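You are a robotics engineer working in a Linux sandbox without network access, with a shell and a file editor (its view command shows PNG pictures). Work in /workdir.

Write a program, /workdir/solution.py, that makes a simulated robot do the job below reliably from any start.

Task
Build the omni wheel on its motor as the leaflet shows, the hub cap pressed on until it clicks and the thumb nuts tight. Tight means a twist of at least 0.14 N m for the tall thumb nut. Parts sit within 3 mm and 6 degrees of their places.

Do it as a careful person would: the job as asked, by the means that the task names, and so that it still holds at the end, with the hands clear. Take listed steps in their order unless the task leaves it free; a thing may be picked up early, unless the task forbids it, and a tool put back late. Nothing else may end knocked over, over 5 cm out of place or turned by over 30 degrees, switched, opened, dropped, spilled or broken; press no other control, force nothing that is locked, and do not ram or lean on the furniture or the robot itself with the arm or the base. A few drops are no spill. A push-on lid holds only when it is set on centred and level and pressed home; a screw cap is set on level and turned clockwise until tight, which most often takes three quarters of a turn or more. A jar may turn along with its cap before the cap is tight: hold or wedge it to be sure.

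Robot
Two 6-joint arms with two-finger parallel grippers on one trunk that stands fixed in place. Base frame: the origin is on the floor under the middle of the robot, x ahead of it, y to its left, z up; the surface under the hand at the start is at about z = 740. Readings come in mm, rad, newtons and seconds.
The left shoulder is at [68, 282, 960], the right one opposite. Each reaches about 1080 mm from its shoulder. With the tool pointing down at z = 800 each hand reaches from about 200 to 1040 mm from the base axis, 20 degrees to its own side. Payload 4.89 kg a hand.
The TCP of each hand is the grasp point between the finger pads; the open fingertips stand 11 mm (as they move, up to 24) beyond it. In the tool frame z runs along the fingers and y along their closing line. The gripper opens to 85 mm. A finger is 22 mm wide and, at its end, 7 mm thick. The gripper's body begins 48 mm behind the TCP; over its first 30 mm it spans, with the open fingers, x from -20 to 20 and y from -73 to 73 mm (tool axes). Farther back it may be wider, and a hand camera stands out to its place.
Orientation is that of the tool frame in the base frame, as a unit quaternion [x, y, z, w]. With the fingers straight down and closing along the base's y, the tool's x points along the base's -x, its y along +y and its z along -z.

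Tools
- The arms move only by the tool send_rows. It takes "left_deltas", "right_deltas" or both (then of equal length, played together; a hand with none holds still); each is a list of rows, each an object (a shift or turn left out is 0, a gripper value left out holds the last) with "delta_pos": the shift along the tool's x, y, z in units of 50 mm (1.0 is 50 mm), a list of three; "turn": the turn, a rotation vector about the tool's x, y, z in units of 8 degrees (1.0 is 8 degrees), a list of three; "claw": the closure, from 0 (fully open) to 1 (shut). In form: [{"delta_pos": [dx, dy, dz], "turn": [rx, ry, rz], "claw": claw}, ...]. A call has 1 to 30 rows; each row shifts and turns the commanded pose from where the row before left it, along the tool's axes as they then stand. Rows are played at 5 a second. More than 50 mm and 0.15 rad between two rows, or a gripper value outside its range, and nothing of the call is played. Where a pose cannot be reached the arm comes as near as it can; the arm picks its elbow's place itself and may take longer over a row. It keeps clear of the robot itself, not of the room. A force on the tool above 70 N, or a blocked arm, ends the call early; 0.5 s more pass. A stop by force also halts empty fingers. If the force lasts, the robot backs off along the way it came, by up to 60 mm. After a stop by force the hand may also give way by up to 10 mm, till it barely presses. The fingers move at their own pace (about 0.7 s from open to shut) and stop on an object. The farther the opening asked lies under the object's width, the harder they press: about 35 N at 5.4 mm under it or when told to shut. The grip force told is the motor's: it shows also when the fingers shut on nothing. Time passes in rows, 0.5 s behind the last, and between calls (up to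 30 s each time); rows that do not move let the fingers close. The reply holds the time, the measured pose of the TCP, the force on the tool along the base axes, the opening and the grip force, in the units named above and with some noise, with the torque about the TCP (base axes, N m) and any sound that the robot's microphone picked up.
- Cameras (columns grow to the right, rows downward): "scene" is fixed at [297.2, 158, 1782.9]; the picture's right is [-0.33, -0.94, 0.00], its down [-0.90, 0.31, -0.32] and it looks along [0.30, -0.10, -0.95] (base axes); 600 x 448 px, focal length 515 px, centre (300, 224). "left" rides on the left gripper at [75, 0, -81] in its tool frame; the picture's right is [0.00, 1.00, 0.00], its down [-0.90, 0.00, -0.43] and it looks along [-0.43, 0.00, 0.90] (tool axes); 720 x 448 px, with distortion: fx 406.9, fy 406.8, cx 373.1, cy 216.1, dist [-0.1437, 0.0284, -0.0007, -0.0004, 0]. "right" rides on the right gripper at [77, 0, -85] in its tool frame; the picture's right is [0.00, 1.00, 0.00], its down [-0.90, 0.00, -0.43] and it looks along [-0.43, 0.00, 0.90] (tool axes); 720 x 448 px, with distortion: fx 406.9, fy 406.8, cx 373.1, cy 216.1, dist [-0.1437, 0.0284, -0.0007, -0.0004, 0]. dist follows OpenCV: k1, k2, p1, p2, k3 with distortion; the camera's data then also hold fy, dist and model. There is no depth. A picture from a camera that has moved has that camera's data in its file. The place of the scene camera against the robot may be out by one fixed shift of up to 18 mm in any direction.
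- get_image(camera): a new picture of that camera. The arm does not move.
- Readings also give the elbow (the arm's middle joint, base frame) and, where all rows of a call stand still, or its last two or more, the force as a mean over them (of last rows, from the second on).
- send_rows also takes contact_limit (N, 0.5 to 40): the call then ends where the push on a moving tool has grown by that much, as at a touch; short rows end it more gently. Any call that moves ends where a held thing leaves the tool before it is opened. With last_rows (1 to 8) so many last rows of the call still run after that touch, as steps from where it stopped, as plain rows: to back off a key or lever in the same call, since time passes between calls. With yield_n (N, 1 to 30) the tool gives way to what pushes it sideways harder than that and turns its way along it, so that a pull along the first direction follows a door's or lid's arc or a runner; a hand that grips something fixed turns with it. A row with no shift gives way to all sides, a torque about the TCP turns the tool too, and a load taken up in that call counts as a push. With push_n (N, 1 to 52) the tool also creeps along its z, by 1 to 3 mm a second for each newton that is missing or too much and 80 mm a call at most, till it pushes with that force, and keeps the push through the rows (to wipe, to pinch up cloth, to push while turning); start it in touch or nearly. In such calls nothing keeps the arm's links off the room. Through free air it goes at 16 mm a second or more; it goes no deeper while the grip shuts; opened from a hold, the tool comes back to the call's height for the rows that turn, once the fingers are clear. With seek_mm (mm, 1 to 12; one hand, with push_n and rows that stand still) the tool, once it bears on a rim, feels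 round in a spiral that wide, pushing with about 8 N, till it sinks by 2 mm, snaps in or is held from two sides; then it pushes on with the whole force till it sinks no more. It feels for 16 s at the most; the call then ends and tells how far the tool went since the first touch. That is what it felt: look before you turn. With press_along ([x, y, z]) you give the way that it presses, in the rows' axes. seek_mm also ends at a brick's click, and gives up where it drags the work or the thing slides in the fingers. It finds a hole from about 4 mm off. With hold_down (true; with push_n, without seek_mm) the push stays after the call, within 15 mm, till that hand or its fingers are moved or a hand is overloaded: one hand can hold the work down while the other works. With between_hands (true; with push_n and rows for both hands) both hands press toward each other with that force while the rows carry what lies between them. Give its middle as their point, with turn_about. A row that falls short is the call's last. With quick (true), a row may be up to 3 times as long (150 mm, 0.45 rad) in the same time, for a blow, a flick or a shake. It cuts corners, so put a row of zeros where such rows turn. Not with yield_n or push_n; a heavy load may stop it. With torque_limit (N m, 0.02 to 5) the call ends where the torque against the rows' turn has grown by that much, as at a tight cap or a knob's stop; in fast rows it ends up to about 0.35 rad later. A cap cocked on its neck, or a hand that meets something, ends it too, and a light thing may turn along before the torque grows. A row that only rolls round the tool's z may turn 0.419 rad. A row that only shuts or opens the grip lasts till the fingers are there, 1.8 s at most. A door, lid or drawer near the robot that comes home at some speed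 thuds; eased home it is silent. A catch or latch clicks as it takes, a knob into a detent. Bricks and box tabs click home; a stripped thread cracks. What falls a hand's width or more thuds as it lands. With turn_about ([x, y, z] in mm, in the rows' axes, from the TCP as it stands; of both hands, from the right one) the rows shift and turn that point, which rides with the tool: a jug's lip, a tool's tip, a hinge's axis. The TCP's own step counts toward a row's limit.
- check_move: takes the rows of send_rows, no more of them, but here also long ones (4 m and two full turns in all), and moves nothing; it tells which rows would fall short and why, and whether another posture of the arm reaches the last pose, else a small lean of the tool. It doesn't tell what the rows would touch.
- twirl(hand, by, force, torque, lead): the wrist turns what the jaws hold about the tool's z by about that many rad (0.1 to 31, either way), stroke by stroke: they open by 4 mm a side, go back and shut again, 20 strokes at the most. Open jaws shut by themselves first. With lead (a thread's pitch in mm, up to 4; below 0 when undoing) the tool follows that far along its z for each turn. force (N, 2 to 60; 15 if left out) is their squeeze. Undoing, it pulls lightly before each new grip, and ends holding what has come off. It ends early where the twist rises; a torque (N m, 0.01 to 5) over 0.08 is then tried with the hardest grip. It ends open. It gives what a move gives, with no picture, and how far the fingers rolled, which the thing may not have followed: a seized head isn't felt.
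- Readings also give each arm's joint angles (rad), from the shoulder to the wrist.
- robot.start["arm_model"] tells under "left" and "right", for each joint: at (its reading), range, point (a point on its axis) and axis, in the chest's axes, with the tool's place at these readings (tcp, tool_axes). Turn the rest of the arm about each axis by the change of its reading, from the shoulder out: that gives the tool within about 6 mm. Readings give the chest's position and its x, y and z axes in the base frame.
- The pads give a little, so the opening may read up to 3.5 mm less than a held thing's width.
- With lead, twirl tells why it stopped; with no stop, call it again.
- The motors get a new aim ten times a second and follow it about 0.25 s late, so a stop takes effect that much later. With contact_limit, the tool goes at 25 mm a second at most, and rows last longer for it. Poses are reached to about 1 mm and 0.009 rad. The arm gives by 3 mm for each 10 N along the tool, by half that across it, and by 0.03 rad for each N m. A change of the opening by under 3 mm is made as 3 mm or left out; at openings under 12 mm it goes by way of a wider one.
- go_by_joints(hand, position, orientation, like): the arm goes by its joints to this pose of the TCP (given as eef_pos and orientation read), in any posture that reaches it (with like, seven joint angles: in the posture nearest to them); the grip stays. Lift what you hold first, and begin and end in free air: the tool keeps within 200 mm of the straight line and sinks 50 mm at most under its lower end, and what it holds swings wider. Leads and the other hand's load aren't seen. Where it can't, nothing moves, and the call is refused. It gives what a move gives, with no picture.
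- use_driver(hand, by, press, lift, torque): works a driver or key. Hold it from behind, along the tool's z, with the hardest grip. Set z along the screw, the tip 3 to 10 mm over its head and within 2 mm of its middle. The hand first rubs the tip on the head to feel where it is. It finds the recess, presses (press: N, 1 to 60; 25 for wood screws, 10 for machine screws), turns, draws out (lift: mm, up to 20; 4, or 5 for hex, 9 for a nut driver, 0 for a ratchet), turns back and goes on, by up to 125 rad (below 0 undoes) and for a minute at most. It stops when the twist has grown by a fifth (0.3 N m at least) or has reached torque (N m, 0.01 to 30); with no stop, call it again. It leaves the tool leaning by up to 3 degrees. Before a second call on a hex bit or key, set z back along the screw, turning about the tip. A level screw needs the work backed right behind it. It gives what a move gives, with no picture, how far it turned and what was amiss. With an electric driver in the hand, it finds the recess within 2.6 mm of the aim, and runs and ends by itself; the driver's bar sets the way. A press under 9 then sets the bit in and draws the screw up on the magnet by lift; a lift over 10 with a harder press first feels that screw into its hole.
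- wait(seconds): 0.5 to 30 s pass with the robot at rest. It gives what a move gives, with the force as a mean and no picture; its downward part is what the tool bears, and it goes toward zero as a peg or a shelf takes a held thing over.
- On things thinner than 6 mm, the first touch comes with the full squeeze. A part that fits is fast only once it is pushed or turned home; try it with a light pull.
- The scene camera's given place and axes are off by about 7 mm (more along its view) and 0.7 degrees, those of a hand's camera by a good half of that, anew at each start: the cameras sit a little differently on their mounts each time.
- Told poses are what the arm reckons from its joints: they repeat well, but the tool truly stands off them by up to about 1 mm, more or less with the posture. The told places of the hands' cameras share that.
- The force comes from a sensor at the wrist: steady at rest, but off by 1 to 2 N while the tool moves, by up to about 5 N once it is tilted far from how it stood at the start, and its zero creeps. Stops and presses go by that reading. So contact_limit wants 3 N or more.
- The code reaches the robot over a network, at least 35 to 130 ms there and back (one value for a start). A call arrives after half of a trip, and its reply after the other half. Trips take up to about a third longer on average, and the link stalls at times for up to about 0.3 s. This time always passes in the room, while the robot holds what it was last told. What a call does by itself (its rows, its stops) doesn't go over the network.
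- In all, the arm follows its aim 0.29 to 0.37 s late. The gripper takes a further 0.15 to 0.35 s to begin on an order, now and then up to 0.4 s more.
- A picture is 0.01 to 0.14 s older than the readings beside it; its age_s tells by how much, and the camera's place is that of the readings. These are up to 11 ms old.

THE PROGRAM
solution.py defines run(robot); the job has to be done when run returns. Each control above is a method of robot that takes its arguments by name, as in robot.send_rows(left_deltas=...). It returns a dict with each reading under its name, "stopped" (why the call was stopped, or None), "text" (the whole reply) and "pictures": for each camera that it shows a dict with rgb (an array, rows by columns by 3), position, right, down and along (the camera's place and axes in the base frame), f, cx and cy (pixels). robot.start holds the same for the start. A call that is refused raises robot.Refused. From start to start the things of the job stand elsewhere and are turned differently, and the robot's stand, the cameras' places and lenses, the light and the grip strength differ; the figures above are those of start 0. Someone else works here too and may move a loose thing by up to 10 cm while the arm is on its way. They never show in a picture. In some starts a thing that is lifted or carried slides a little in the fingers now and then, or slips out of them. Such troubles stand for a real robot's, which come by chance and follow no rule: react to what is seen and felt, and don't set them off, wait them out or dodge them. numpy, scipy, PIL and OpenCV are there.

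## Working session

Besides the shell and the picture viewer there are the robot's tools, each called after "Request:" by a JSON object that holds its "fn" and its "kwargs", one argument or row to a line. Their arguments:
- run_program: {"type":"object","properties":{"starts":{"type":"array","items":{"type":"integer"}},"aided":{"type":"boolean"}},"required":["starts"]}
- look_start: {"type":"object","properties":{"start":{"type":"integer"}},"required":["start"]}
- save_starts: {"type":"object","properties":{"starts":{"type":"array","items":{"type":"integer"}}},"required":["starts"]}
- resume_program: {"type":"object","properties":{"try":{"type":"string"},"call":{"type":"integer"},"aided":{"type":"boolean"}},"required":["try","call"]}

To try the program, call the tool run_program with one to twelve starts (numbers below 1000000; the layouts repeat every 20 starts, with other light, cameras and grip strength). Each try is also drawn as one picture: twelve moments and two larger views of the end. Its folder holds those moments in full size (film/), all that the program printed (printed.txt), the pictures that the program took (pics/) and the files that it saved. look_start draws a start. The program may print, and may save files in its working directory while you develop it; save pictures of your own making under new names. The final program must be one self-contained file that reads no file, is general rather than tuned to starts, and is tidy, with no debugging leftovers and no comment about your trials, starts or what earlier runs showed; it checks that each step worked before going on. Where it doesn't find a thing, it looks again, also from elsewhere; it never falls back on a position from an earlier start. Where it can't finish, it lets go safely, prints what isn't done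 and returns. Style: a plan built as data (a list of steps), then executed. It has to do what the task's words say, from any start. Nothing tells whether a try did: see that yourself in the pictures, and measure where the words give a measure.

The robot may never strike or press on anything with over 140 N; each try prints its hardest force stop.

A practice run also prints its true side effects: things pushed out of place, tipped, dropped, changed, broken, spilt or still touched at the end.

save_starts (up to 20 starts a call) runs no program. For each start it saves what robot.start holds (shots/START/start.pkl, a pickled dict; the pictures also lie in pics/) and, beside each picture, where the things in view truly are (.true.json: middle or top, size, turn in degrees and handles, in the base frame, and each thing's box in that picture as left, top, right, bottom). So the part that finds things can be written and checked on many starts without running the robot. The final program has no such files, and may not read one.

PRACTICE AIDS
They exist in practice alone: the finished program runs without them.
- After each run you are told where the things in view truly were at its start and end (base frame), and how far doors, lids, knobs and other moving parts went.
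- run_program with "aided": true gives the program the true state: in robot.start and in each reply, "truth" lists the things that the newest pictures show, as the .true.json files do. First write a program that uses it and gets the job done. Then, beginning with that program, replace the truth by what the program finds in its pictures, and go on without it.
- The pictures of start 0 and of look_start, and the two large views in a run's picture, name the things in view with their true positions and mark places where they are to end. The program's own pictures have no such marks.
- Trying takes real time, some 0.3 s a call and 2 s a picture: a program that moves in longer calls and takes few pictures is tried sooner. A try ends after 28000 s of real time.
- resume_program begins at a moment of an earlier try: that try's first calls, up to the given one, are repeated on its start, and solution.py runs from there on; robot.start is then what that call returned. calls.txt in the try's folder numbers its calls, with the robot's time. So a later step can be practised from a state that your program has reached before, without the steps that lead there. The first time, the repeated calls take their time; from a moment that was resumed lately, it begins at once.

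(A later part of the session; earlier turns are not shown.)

Request:
{"fn": "run_program", "kwargs": {
  "starts": [107,108,109,110,111,112,113,114,115,116,117,118]
}}

```text
start 107: the program ran to its end; ended at 1578 s after 511 calls; force stops 0; side effects: none; picture: runs/023_start107/film.png
truly, at the start (base frame, mm): wheel disc middle [740.0, 313.0, 753.0], turned 110.0 degrees; wheel disc middle [786.0, 58.0, 758.0], turned -90.0 degrees; wheel disc middle [751.0, -172.0, 750.0], turned -103.0 degrees; wheel roller middle [445.0, 309.0, 758.0], turned 84.0 degrees; wheel roller middle [439.0, 252.0, 758.0], turned 84.0 degrees; wheel roller middle [433.0, 196.0, 758.0], turned 84.0 degrees; wheel roller middle [529.0, 300.0, 758.0], turned 84.0 degrees; wheel roller middle [522.0, 243.0, 758.0], turned 84.0 degrees; wheel roller middle [516.0, 187.0, 758.0], turned 84.0 degrees; wheel roller middle [509.0, -68.0, 758.0], turned 93.0 degrees; wheel roller middle [512.0, -125.0, 758.0], turned 93.0 degrees; wheel roller middle [515.0, -182.0, 758.0], turned 93.0 degrees; wheel roller middle [593.0, -64.0, 758.0], turned 93.0 degrees; wheel roller middle [596.0, -121.0, 758.0], turned 93.0 degrees; wheel roller middle [599.0, -178.0, 758.0], turned 93.0 degrees; hub cap middle [561.0, -376.0, 747.0], turned -87.0 degrees
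truly, at the end (base frame, mm): wheel disc middle [605.0, 40.0, 799.0], turned 30.0 degrees; wheel disc middle [605.0, 40.0, 821.0], turned -90.0 degrees; wheel disc middle [605.0, 40.0, 841.0], turned -90.0 degrees; wheel roller middle [635.0, -13.0, 827.0], turned -60.0 degrees; wheel roller middle [542.0, 41.0, 827.0], turned 0.0 degrees; wheel roller middle [636.0, 93.0, 827.0], turned -120.0 degrees; wheel roller middle [573.0, -14.0, 827.0], turned 60.0 degrees; wheel roller middle [574.0, 94.0, 827.0], turned -60.0 degrees; wheel roller middle [666.0, 40.0, 827.0], turned 180.0 degrees; wheel roller middle [605.0, 102.0, 800.0], turned 90.0 degrees; wheel roller middle [551.0, 71.0, 800.0], turned -30.0 degrees; wheel roller middle [550.0, 9.0, 800.0], turned 30.0 degrees; hub cap middle [605.0, 40.0, 859.0], turned -55.0 degrees; tall thumb nut middle [640.0, 40.0, 859.0], turned 165.0 degrees; tall thumb nut middle [587.0, 10.0, 859.0], turned -105.0 degrees; tall thumb nut middle [587.0, 70.0, 859.0], turned 144.0 degrees
[c511 p91 t1578] ALL DONE
real time 3733 cpu 52

start 108: the program ran to its end; ended at 1630 s after 593 calls; force stops 0; side effects: none; picture: runs/023_start108/film.png
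truly, at the start (base frame, mm): wheel disc middle [661.0, 218.0, 753.0], turned -155.0 degrees; wheel disc middle [738.0, -19.0, 758.0], turned -97.0 degrees; wheel disc middle [737.0, -220.0, 750.0], turned -83.0 degrees; wheel roller middle [369.0, 207.0, 758.0], turned 120.0 degrees; wheel roller middle [398.0, 158.0, 758.0], turned 120.0 degrees; wheel roller middle [427.0, 108.0, 758.0], turned 120.0 degrees; wheel roller middle [442.0, 249.0, 758.0], turned 120.0 degrees; wheel roller middle [471.0, 200.0, 758.0], turned 120.0 degrees; wheel roller middle [499.0, 151.0, 758.0], turned 120.0 degrees; wheel roller middle [515.0, -192.0, 758.0], turned 83.0 degrees; wheel roller middle [508.0, -248.0, 758.0], turned 83.0 degrees; wheel roller middle [501.0, -305.0, 758.0], turned 83.0 degrees; wheel roller middle [598.0, -202.0, 758.0], turned 83.0 degrees; wheel roller middle [591.0, -258.0, 758.0], turned 83.0 degrees; wheel roller middle [585.0, -315.0, 758.0], turned 83.0 degrees; hub cap middle [312.0, -273.0, 747.0], turned 105.0 degrees
truly, at the end (base frame, mm): wheel disc middle [555.0, -10.0, 799.0], turned 150.0 degrees; wheel disc middle [555.0, -10.0, 821.0], turned -91.0 degrees; wheel disc middle [555.0, -10.0, 841.0], turned -91.0 degrees; wheel roller middle [523.0, -63.0, 827.0], turned 59.0 degrees; wheel roller middle [524.0, 44.0, 827.0], turned 120.0 degrees; wheel roller middle [617.0, -10.0, 827.0], turned 0.0 degrees; wheel roller middle [585.0, -64.0, 827.0], turned 119.0 degrees; wheel roller middle [586.0, 44.0, 827.0], turned -121.0 degrees; wheel roller middle [493.0, -10.0, 827.0], turned 179.0 degrees; wheel roller middle [609.0, -42.0, 800.0], turned -30.0 degrees; wheel roller middle [501.0, -40.0, 800.0], turned 30.0 degrees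; wheel roller middle [555.0, 52.0, 800.0], turned 90.0 degrees; wheel roller middle [554.0, -72.0, 800.0], turned 90.0 degrees; wheel roller middle [502.0, 22.0, 800.0], turned -30.0 degrees; wheel roller middle [609.0, 21.0, 800.0], turned 29.0 degrees; hub cap middle [555.0, -10.0, 859.0], turned -105.0 degrees
set thumb nut 1 on: the thumb nut slipped
set thumb nut 3 on: the fingers did not get hold of the thumb nut
[c593 p112 t1630] ALL DONE
real time 3543 cpu 88

start 109: the program ran to its end; ended at 1736 s after 619 calls; force stops 1, the hardest at 70 N; side effects: none; picture: runs/023_start109/film.png
truly, at the start (base frame, mm): wheel disc middle [745.0, 302.0, 753.0], turned -83.0 degrees; wheel disc middle [768.0, 38.0, 758.0], turned -96.0 degrees; wheel disc middle [761.0, -136.0, 750.0], turned -88.0 degrees; wheel roller middle [491.0, 303.0, 758.0], turned 99.0 degrees; wheel roller middle [500.0, 246.0, 758.0], turned 99.0 degrees; wheel roller middle [509.0, 190.0, 758.0], turned 99.0 degrees; wheel roller middle [574.0, 316.0, 758.0], turned 99.0 degrees; wheel roller middle [583.0, 260.0, 758.0], turned 99.0 degrees; wheel roller middle [592.0, 203.0, 758.0], turned 99.0 degrees; wheel roller middle [557.0, -76.0, 758.0], turned 86.0 degrees; wheel roller middle [553.0, -133.0, 758.0], turned 86.0 degrees; wheel roller middle [548.0, -190.0, 758.0], turned 86.0 degrees; wheel roller middle [640.0, -82.0, 758.0], turned 86.0 degrees; wheel roller middle [636.0, -139.0, 758.0], turned 86.0 degrees; wheel roller middle [632.0, -196.0, 758.0], turned 86.0 degrees; hub cap middle [705.0, -244.0, 747.0], turned -129.0 degrees
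truly, at the end (base frame, mm): wheel disc middle [605.0, 40.0, 799.0], turned -90.0 degrees; wheel disc middle [606.0, 40.0, 821.0], turned -90.0 degrees; wheel disc middle [605.0, 40.0, 841.0], turned -90.0 degrees; wheel roller middle [574.0, -14.0, 827.0], turned -120.0 degrees; wheel roller middle [574.0, 94.0, 827.0], turned 120.0 degrees; wheel roller middle [667.0, 40.0, 827.0], turned -180.0 degrees; wheel roller middle [636.0, -13.0, 827.0], turned 120.0 degrees; wheel roller middle [544.0, 40.0, 827.0], turned 180.0 degrees; wheel roller middle [636.0, 93.0, 827.0], turned -120.0 degrees; wheel roller middle [551.0, 9.0, 800.0], turned 30.0 degrees; wheel roller middle [605.0, 102.0, 800.0], turned 90.0 degrees; wheel roller middle [551.0, 71.0, 800.0], turned -30.0 degrees; hub cap middle [605.0, 40.0, 859.0], turned -101.0 degrees; tall thumb nut middle [640.0, 40.0, 859.0], turned 148.0 degrees; tall thumb nut middle [587.0, 70.0, 859.0], turned 86.0 degrees; tall thumb nut middle [588.0, 10.0, 859.0], turned -117.0 degrees
lay lower roller 4: the roller slipped
set thumb nut 1 on: the thumb nut slipped
set thumb nut 1 on: the fingers did not get hold of the thumb nut
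[c619 p109 t1736] ALL DONE
real time 3858 cpu 94

start 110: the program ran to its end; ended at 1477 s after 515 calls; force stops 0; side effects: none; picture: runs/023_start110/film.png
truly, at the start (base frame, mm): wheel disc middle [810.0, 487.0, 753.0], turned 96.0 degrees; wheel disc middle [832.0, 234.0, 758.0], turned -82.0 degrees; wheel disc middle [820.0, -36.0, 750.0], turned 173.0 degrees; wheel roller middle [571.0, 470.0, 758.0], turned 80.0 degrees; wheel roller middle [560.0, 414.0, 758.0], turned 80.0 degrees; wheel roller middle [550.0, 358.0, 758.0], turned 80.0 degrees; wheel roller middle [653.0, 455.0, 758.0], turned 80.0 degrees; wheel roller middle [643.0, 399.0, 758.0], turned 80.0 degrees; wheel roller middle [633.0, 343.0, 758.0], turned 80.0 degrees; wheel roller middle [505.0, 8.0, 758.0], turned 123.0 degrees; wheel roller middle [536.0, -40.0, 758.0], turned 123.0 degrees; wheel roller middle [566.0, -88.0, 758.0], turned 123.0 degrees; wheel roller middle [576.0, 53.0, 758.0], turned 123.0 degrees; wheel roller middle [607.0, 5.0, 758.0], turned 123.0 degrees; wheel roller middle [637.0, -43.0, 758.0], turned 123.0 degrees; hub cap middle [827.0, -208.0, 747.0], turned 139.0 degrees
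truly, at the end (base frame, mm): wheel disc middle [655.0, 190.0, 799.0], turned 30.0 degrees; wheel disc middle [655.0, 190.0, 821.0], turned -90.0 degrees; wheel disc middle [655.0, 190.0, 841.0], turned 150.0 degrees; wheel roller middle [686.0, 136.0, 827.0], turned -60.0 degrees; wheel roller middle [593.0, 190.0, 827.0], turned 0.0 degrees; wheel roller middle [686.0, 243.0, 827.0], turned 60.0 degrees; wheel roller middle [624.0, 137.0, 827.0], turned 60.0 degrees; wheel roller middle [624.0, 244.0, 827.0], turned -60.0 degrees; wheel roller middle [717.0, 190.0, 827.0], turned 0.0 degrees; wheel roller middle [601.0, 221.0, 800.0], turned 150.0 degrees; wheel roller middle [601.0, 160.0, 800.0], turned -150.0 degrees; wheel roller middle [655.0, 252.0, 800.0], turned 90.0 degrees; hub cap middle [655.0, 190.0, 859.0], turned 170.0 degrees; tall thumb nut middle [637.0, 160.0, 859.0], turned -167.0 degrees; tall thumb nut middle [637.0, 220.0, 859.0], turned 146.0 degrees; tall thumb nut middle [690.0, 190.0, 859.0], turned 160.0 degrees
[c515 p86 t1477] ALL DONE
real time 3437 cpu 44

start 111: the program ran to its end; ended at 1555 s after 544 calls; force stops 0; side effects: none; picture: runs/023_start111/film.png
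truly, at the start (base frame, mm): wheel disc middle [761.0, 230.0, 753.0], turned 109.0 degrees; wheel disc middle [779.0, -12.0, 758.0], turned -80.0 degrees; wheel disc middle [789.0, -202.0, 750.0], turned -92.0 degrees; wheel roller middle [538.0, 279.0, 758.0], turned 68.0 degrees; wheel roller middle [517.0, 226.0, 758.0], turned 68.0 degrees; wheel roller middle [496.0, 173.0, 758.0], turned 68.0 degrees; wheel roller middle [616.0, 247.0, 758.0], turned 68.0 degrees; wheel roller middle [595.0, 195.0, 758.0], turned 68.0 degrees; wheel roller middle [574.0, 142.0, 758.0], turned 68.0 degrees; wheel roller middle [559.0, -192.0, 758.0], turned 94.0 degrees; wheel roller middle [563.0, -249.0, 758.0], turned 94.0 degrees; wheel roller middle [568.0, -306.0, 758.0], turned 94.0 degrees; wheel roller middle [643.0, -186.0, 758.0], turned 94.0 degrees; wheel roller middle [647.0, -242.0, 758.0], turned 94.0 degrees; wheel roller middle [652.0, -299.0, 758.0], turned 94.0 degrees; hub cap middle [592.0, -399.0, 747.0], turned -88.0 degrees
truly, at the end (base frame, mm): wheel disc middle [605.0, -10.0, 799.0], turned 30.0 degrees; wheel disc middle [605.0, -10.0, 821.0], turned -90.0 degrees; wheel disc middle [605.0, -10.0, 841.0], turned -90.0 degrees; wheel roller middle [636.0, -63.0, 827.0], turned -60.0 degrees; wheel roller middle [543.0, -10.0, 827.0], turned 0.0 degrees; wheel roller middle [635.0, 44.0, 827.0], turned 60.0 degrees; wheel roller middle [574.0, -63.0, 827.0], turned -120.0 degrees; wheel roller middle [574.0, 43.0, 827.0], turned -60.0 degrees; wheel roller middle [667.0, -9.0, 827.0], turned 0.0 degrees; wheel roller middle [551.0, 21.0, 800.0], turned 150.0 degrees; wheel roller middle [658.0, 21.0, 800.0], turned -150.0 degrees; wheel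 roller middle [551.0, -42.0, 800.0], turned 30.0 degrees; wheel roller middle [605.0, 51.0, 800.0], turned -90.0 degrees; hub cap middle [605.0, -10.0, 859.0], turned -44.0 degrees; tall thumb nut middle [640.0, -10.0, 859.0], turned -53.0 degrees; tall thumb nut middle [587.0, -40.0, 859.0], turned -168.0 degrees
[c544 p94 t1555] ALL DONE
real time 3678 cpu 57

start 112: the program ran to its end; ended at 1539 s after 543 calls; force stops 0; side effects: none; picture: runs/023_start112/film.png
truly, at the start (base frame, mm): wheel disc middle [763.0, 364.0, 753.0], turned -76.0 degrees; wheel disc middle [776.0, 160.0, 758.0], turned -96.0 degrees; wheel disc middle [762.0, -37.0, 750.0], turned -99.0 degrees; wheel roller middle [485.0, 399.0, 758.0], turned 100.0 degrees; wheel roller middle [495.0, 343.0, 758.0], turned 100.0 degrees; wheel roller middle [505.0, 287.0, 758.0], turned 100.0 degrees; wheel roller middle [568.0, 414.0, 758.0], turned 100.0 degrees; wheel roller middle [578.0, 358.0, 758.0], turned 100.0 degrees; wheel roller middle [587.0, 301.0, 758.0], turned 100.0 degrees; wheel roller middle [490.0, 31.0, 758.0], turned 73.0 degrees; wheel roller middle [474.0, -24.0, 758.0], turned 73.0 degrees; wheel roller middle [457.0, -79.0, 758.0], turned 73.0 degrees; wheel roller middle [571.0, 6.0, 758.0], turned 73.0 degrees; wheel roller middle [554.0, -48.0, 758.0], turned 73.0 degrees; wheel roller middle [538.0, -103.0, 758.0], turned 73.0 degrees; hub cap middle [475.0, -195.0, 747.0], turned 173.0 degrees
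truly, at the end (base frame, mm): wheel disc middle [605.0, 140.0, 799.0], turned -90.0 degrees; wheel disc middle [605.0, 140.0, 821.0], turned -90.0 degrees; wheel disc middle [605.0, 140.0, 841.0], turned -90.0 degrees; wheel roller middle [574.0, 86.0, 827.0], turned 60.0 degrees; wheel roller middle [574.0, 194.0, 827.0], turned 120.0 degrees; wheel roller middle [668.0, 140.0, 827.0], turned -180.0 degrees; wheel roller middle [636.0, 87.0, 827.0], turned -60.0 degrees; wheel roller middle [544.0, 140.0, 827.0], turned -180.0 degrees; wheel roller middle [636.0, 194.0, 827.0], turned -120.0 degrees; wheel roller middle [551.0, 170.0, 800.0], turned 150.0 degrees; wheel roller middle [551.0, 108.0, 800.0], turned -150.0 degrees; wheel roller middle [605.0, 202.0, 800.0], turned 90.0 degrees; hub cap middle [605.0, 140.0, 859.0], turned -156.0 degrees; tall thumb nut middle [587.0, 110.0, 859.0], turned -85.0 degrees; tall thumb nut middle [640.0, 140.0, 859.0], turned 159.0 degrees; tall thumb nut middle [587.0, 170.0, 859.0], turned 113.0 degrees
[c543 p86 t1539] ALL DONE
real time 3536 cpu 45

start 113: the program ran to its end; ended at 1583 s after 549 calls; force stops 0; side effects: none; picture: runs/023_start113/film.png
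truly, at the start (base frame, mm): wheel disc middle [733.0, 239.0, 753.0], turned -95.0 degrees; wheel disc middle [768.0, 41.0, 758.0], turned -96.0 degrees; wheel disc middle [782.0, -143.0, 750.0], turned 5.0 degrees; wheel roller middle [501.0, 292.0, 758.0], turned 78.0 degrees; wheel roller middle [489.0, 236.0, 758.0], turned 78.0 degrees; wheel roller middle [477.0, 180.0, 758.0], turned 78.0 degrees; wheel roller middle [583.0, 274.0, 758.0], turned 78.0 degrees; wheel roller middle [571.0, 218.0, 758.0], turned 78.0 degrees; wheel roller middle [559.0, 163.0, 758.0], turned 78.0 degrees; wheel roller middle [572.0, -93.0, 758.0], turned 87.0 degrees; wheel roller middle [569.0, -150.0, 758.0], turned 87.0 degrees; wheel roller middle [566.0, -207.0, 758.0], turned 87.0 degrees; wheel roller middle [656.0, -97.0, 758.0], turned 87.0 degrees; wheel roller middle [653.0, -154.0, 758.0], turned 87.0 degrees; wheel roller middle [650.0, -211.0, 758.0], turned 87.0 degrees; hub cap middle [702.0, -346.0, 747.0], turned 74.0 degrees
truly, at the end (base frame, mm): wheel disc middle [605.0, 40.0, 799.0], turned -90.0 degrees; wheel disc middle [605.0, 40.0, 821.0], turned -90.0 degrees; wheel disc middle [605.0, 40.0, 841.0], turned 30.0 degrees; wheel roller middle [637.0, -14.0, 827.0], turned -60.0 degrees; wheel roller middle [543.0, 39.0, 827.0], turned 0.0 degrees; wheel roller middle [636.0, 94.0, 827.0], turned -120.0 degrees; wheel roller middle [575.0, -14.0, 827.0], turned 60.0 degrees; wheel roller middle [574.0, 94.0, 827.0], turned -60.0 degrees; wheel roller middle [605.0, 103.0, 800.0], turned 90.0 degrees; wheel roller middle [667.0, 40.0, 827.0], turned 0.0 degrees; wheel roller middle [605.0, -22.0, 800.0], turned 90.0 degrees; wheel roller middle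 [551.0, 71.0, 800.0], turned -30.0 degrees; wheel roller middle [552.0, 8.0, 800.0], turned 30.0 degrees; hub cap middle [605.0, 40.0, 859.0], turned 106.0 degrees; tall thumb nut middle [640.0, 40.0, 859.0], turned 157.0 degrees; tall thumb nut middle [587.0, 10.0, 859.0], turned -141.0 degrees
[c549 p91 t1583] ALL DONE
real time 3564 cpu 52

start 114: the program ran to its end; ended at 1415 s after 501 calls; force stops 0; side effects: none; picture: runs/023_start114/film.png
truly, at the start (base frame, mm): wheel disc middle [779.0, 241.0, 753.0], turned -89.0 degrees; wheel disc middle [784.0, 56.0, 758.0], turned -91.0 degrees; wheel disc middle [780.0, -158.0, 750.0], turned 90.0 degrees; wheel roller middle [546.0, 313.0, 758.0], turned 103.0 degrees; wheel roller middle [559.0, 258.0, 758.0], turned 103.0 degrees; wheel roller middle [571.0, 202.0, 758.0], turned 103.0 degrees; wheel roller middle [628.0, 332.0, 758.0], turned 103.0 degrees; wheel roller middle [641.0, 276.0, 758.0], turned 103.0 degrees; wheel roller middle [653.0, 220.0, 758.0], turned 103.0 degrees; wheel roller middle [546.0, -140.0, 758.0], turned 91.0 degrees; wheel roller middle [547.0, -197.0, 758.0], turned 91.0 degrees; wheel roller middle [548.0, -254.0, 758.0], turned 91.0 degrees; wheel roller middle [630.0, -139.0, 758.0], turned 91.0 degrees; wheel roller middle [631.0, -196.0, 758.0], turned 91.0 degrees; wheel roller middle [632.0, -253.0, 758.0], turned 91.0 degrees; hub cap middle [652.0, -368.0, 747.0], turned -158.0 degrees
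truly, at the end (base frame, mm): wheel disc middle [605.0, 40.0, 799.0], turned -90.0 degrees; wheel disc middle [605.0, 40.0, 821.0], turned -90.0 degrees; wheel disc middle [605.0, 40.0, 841.0], turned 150.0 degrees; wheel roller middle [574.0, -15.0, 827.0], turned -120.0 degrees; wheel roller middle [574.0, 94.0, 827.0], turned 120.0 degrees; wheel roller middle [667.0, 40.0, 827.0], turned -180.0 degrees; wheel roller middle [637.0, -14.0, 827.0], turned 120.0 degrees; wheel roller middle [543.0, 39.0, 827.0], turned -180.0 degrees; wheel roller middle [636.0, 93.0, 827.0], turned -120.0 degrees; wheel roller middle [552.0, 71.0, 800.0], turned -30.0 degrees; wheel roller middle [551.0, 8.0, 800.0], turned 30.0 degrees; wheel roller middle [605.0, 101.0, 800.0], turned 90.0 degrees; hub cap middle [605.0, 40.0, 859.0], turned -128.0 degrees; tall thumb nut middle [587.0, 70.0, 859.0], turned 86.0 degrees; tall thumb nut middle [587.0, 9.0, 859.0], turned -106.0 degrees; tall thumb nut middle [640.0, 40.0, 859.0], turned 164.0 degrees
[c501 p84 t1415] ALL DONE
real time 3373 cpu 42

start 115: the program ran to its end; ended at 1588 s after 571 calls; force stops 0; side effects: none; picture: runs/023_start115/film.png
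truly, at the start (base frame, mm): wheel disc middle [839.0, 346.0, 753.0], turned 95.0 degrees; wheel disc middle [843.0, 141.0, 758.0], turned -89.0 degrees; wheel disc middle [805.0, -24.0, 750.0], turned -178.0 degrees; wheel roller middle [601.0, 377.0, 758.0], turned 99.0 degrees; wheel roller middle [611.0, 321.0, 758.0], turned 99.0 degrees; wheel roller middle [620.0, 264.0, 758.0], turned 99.0 degrees; wheel roller middle [684.0, 390.0, 758.0], turned 99.0 degrees; wheel roller middle [693.0, 334.0, 758.0], turned 99.0 degrees; wheel roller middle [703.0, 278.0, 758.0], turned 99.0 degrees; wheel roller middle [562.0, 22.0, 758.0], turned 79.0 degrees; wheel roller middle [551.0, -34.0, 758.0], turned 79.0 degrees; wheel roller middle [540.0, -90.0, 758.0], turned 79.0 degrees; wheel roller middle [645.0, 5.0, 758.0], turned 79.0 degrees; wheel roller middle [633.0, -50.0, 758.0], turned 79.0 degrees; wheel roller middle [622.0, -106.0, 758.0], turned 79.0 degrees; hub cap middle [465.0, -86.0, 747.0], turned -155.0 degrees
truly, at the end (base frame, mm): wheel disc middle [654.0, 140.0, 799.0], turned 30.0 degrees; wheel disc middle [654.0, 140.0, 821.0], turned -90.0 degrees; wheel disc middle [654.0, 141.0, 841.0], turned 150.0 degrees; wheel roller middle [624.0, 86.0, 827.0], turned 60.0 degrees; wheel roller middle [623.0, 194.0, 827.0], turned 120.0 degrees; wheel roller middle [686.0, 86.0, 827.0], turned 120.0 degrees; wheel roller middle [593.0, 140.0, 827.0], turned -180.0 degrees; wheel roller middle [600.0, 171.0, 800.0], turned 150.0 degrees; wheel roller middle [685.0, 193.0, 827.0], turned -120.0 degrees; wheel roller middle [716.0, 141.0, 827.0], turned -180.0 degrees; wheel roller middle [655.0, 202.0, 800.0], turned 90.0 degrees; wheel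 roller middle [601.0, 109.0, 800.0], turned -150.0 degrees; hub cap middle [654.0, 140.0, 859.0], turned -124.0 degrees; tall thumb nut middle [637.0, 171.0, 859.0], turned 151.0 degrees; tall thumb nut middle [689.0, 140.0, 859.0], turned 159.0 degrees; tall thumb nut middle [637.0, 110.0, 859.0], turned -73.0 degrees
[c571 p94 t1588] ALL DONE
real time 3951 cpu 57

start 116: the program ran to its end; ended at 1480 s after 517 calls; force stops 0; side effects: none; picture: runs/023_start116/film.png
truly, at the start (base frame, mm): wheel disc middle [768.0, 330.0, 753.0], turned -91.0 degrees; wheel disc middle [787.0, 31.0, 758.0], turned 83.0 degrees; wheel disc middle [788.0, -177.0, 750.0], turned -81.0 degrees; wheel roller middle [558.0, 326.0, 758.0], turned 67.0 degrees; wheel roller middle [535.0, 274.0, 758.0], turned 67.0 degrees; wheel roller middle [513.0, 222.0, 758.0], turned 67.0 degrees; wheel roller middle [635.0, 293.0, 758.0], turned 67.0 degrees; wheel roller middle [612.0, 241.0, 758.0], turned 67.0 degrees; wheel roller middle [590.0, 188.0, 758.0], turned 67.0 degrees; wheel roller middle [563.0, -86.0, 758.0], turned 89.0 degrees; wheel roller middle [562.0, -143.0, 758.0], turned 89.0 degrees; wheel roller middle [561.0, -200.0, 758.0], turned 89.0 degrees; wheel roller middle [647.0, -88.0, 758.0], turned 89.0 degrees; wheel roller middle [646.0, -145.0, 758.0], turned 89.0 degrees; wheel roller middle [645.0, -202.0, 758.0], turned 89.0 degrees; hub cap middle [601.0, -304.0, 747.0], turned 76.0 degrees
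truly, at the end (base frame, mm): wheel disc middle [605.0, 40.0, 799.0], turned -90.0 degrees; wheel disc middle [605.0, 40.0, 821.0], turned 30.0 degrees; wheel disc middle [605.0, 40.0, 841.0], turned -90.0 degrees; wheel roller middle [637.0, -14.0, 827.0], turned -60.0 degrees; wheel roller middle [543.0, 40.0, 827.0], turned 0.0 degrees; wheel roller middle [636.0, 93.0, 827.0], turned 60.0 degrees; wheel roller middle [575.0, -14.0, 827.0], turned 60.0 degrees; wheel roller middle [574.0, 94.0, 827.0], turned -60.0 degrees; wheel roller middle [667.0, 40.0, 827.0], turned 0.0 degrees; wheel roller middle [552.0, 9.0, 800.0], turned 30.0 degrees; wheel roller middle [605.0, 101.0, 800.0], turned 90.0 degrees; wheel roller middle [551.0, 71.0, 800.0], turned -30.0 degrees; hub cap middle [605.0, 40.0, 859.0], turned 107.0 degrees; tall thumb nut middle [587.0, 10.0, 859.0], turned -166.0 degrees; tall thumb nut middle [640.0, 40.0, 859.0], turned 161.0 degrees; tall thumb nut middle [588.0, 70.0, 859.0], turned 85.0 degrees
lay the green disc: the fingers did not get hold of the green disc
[c517 p87 t1480] ALL DONE
real time 3377 cpu 39

start 117: the program ran to its end; ended at 1599 s after 534 calls; force stops 0; side effects: none; picture: runs/023_start117/film.png
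truly, at the start (base frame, mm): wheel disc middle [737.0, 366.0, 753.0], turned -90.0 degrees; wheel disc middle [834.0, 148.0, 758.0], turned -88.0 degrees; wheel disc middle [823.0, -109.0, 750.0], turned -96.0 degrees; wheel roller middle [493.0, 309.0, 758.0], turned 91.0 degrees; wheel roller middle [494.0, 252.0, 758.0], turned 91.0 degrees; wheel roller middle [496.0, 195.0, 758.0], turned 91.0 degrees; wheel roller middle [577.0, 311.0, 758.0], turned 91.0 degrees; wheel roller middle [578.0, 254.0, 758.0], turned 91.0 degrees; wheel roller middle [580.0, 197.0, 758.0], turned 91.0 degrees; wheel roller middle [571.0, -78.0, 758.0], turned 83.0 degrees; wheel roller middle [565.0, -135.0, 758.0], turned 83.0 degrees; wheel roller middle [558.0, -191.0, 758.0], turned 83.0 degrees; wheel roller middle [655.0, -88.0, 758.0], turned 83.0 degrees; wheel roller middle [648.0, -145.0, 758.0], turned 83.0 degrees; wheel roller middle [641.0, -201.0, 758.0], turned 83.0 degrees; hub cap middle [817.0, -304.0, 747.0], turned 52.0 degrees
truly, at the end (base frame, mm): wheel disc middle [655.0, 90.0, 799.0], turned -89.0 degrees; wheel disc middle [655.0, 90.0, 821.0], turned -90.0 degrees; wheel disc middle [655.0, 90.0, 841.0], turned -90.0 degrees; wheel roller middle [624.0, 36.0, 827.0], turned 60.0 degrees; wheel roller middle [623.0, 144.0, 827.0], turned 120.0 degrees; wheel roller middle [685.0, 143.0, 827.0], turned -120.0 degrees; wheel roller middle [686.0, 37.0, 827.0], turned -60.0 degrees; wheel roller middle [592.0, 89.0, 827.0], turned -180.0 degrees; wheel roller middle [717.0, 90.0, 827.0], turned -180.0 degrees; wheel roller middle [602.0, 121.0, 800.0], turned -29.0 degrees; wheel roller middle [602.0, 58.0, 800.0], turned 31.0 degrees; wheel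 roller middle [655.0, 152.0, 800.0], turned 91.0 degrees; hub cap middle [655.0, 90.0, 859.0], turned 81.0 degrees; tall thumb nut middle [690.0, 90.0, 859.0], turned 39.0 degrees; tall thumb nut middle [638.0, 59.0, 859.0], turned -110.0 degrees; tall thumb nut middle [637.0, 120.0, 859.0], turned 151.0 degrees
[c534 p94 t1599] ALL DONE
real time 3637 cpu 58

start 118: the program ran to its end; ended at 1484 s after 493 calls; force stops 0; side effects: none; picture: runs/023_start118/film.png
truly, at the start (base frame, mm): wheel disc middle [682.0, 266.0, 753.0], turned -99.0 degrees; wheel disc middle [734.0, 64.0, 758.0], turned -88.0 degrees; wheel disc middle [727.0, -105.0, 750.0], turned -90.0 degrees; wheel roller middle [445.0, 336.0, 758.0], turned 75.0 degrees; wheel roller middle [429.0, 282.0, 758.0], turned 75.0 degrees; wheel roller middle [414.0, 227.0, 758.0], turned 75.0 degrees; wheel roller middle [526.0, 314.0, 758.0], turned 75.0 degrees; wheel roller middle [510.0, 259.0, 758.0], turned 75.0 degrees; wheel roller middle [495.0, 204.0, 758.0], turned 75.0 degrees; wheel roller middle [516.0, -15.0, 758.0], turned 82.0 degrees; wheel roller middle [508.0, -71.0, 758.0], turned 82.0 degrees; wheel roller middle [501.0, -128.0, 758.0], turned 82.0 degrees; wheel roller middle [599.0, -26.0, 758.0], turned 82.0 degrees; wheel roller middle [592.0, -82.0, 758.0], turned 82.0 degrees; wheel roller middle [584.0, -139.0, 758.0], turned 82.0 degrees; hub cap middle [853.0, -160.0, 747.0], turned -151.0 degrees
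truly, at the end (base frame, mm): wheel disc middle [555.0, 90.0, 799.0], turned -90.0 degrees; wheel disc middle [555.0, 90.0, 821.0], turned -90.0 degrees; wheel disc middle [555.0, 90.0, 841.0], turned -90.0 degrees; wheel roller middle [587.0, 36.0, 827.0], turned -60.0 degrees; wheel roller middle [493.0, 90.0, 827.0], turned 0.0 degrees; wheel roller middle [587.0, 144.0, 827.0], turned 60.0 degrees; wheel roller middle [524.0, 36.0, 827.0], turned 60.0 degrees; wheel roller middle [525.0, 143.0, 827.0], turned -60.0 degrees; wheel roller middle [502.0, 120.0, 800.0], turned 150.0 degrees; wheel roller middle [617.0, 90.0, 827.0], turned -180.0 degrees; wheel roller middle [556.0, 152.0, 800.0], turned 90.0 degrees; wheel roller middle [501.0, 59.0, 800.0], turned 30.0 degrees; hub cap middle [555.0, 90.0, 859.0], turned -135.0 degrees; tall thumb nut middle [590.0, 90.0, 859.0], turned 165.0 degrees; tall thumb nut middle [538.0, 120.0, 859.0], turned 65.0 degrees; tall thumb nut middle [538.0, 60.0, 859.0], turned -169.0 degrees
[c493 p81 t1484] ALL DONE
real time 3371 cpu 38
```

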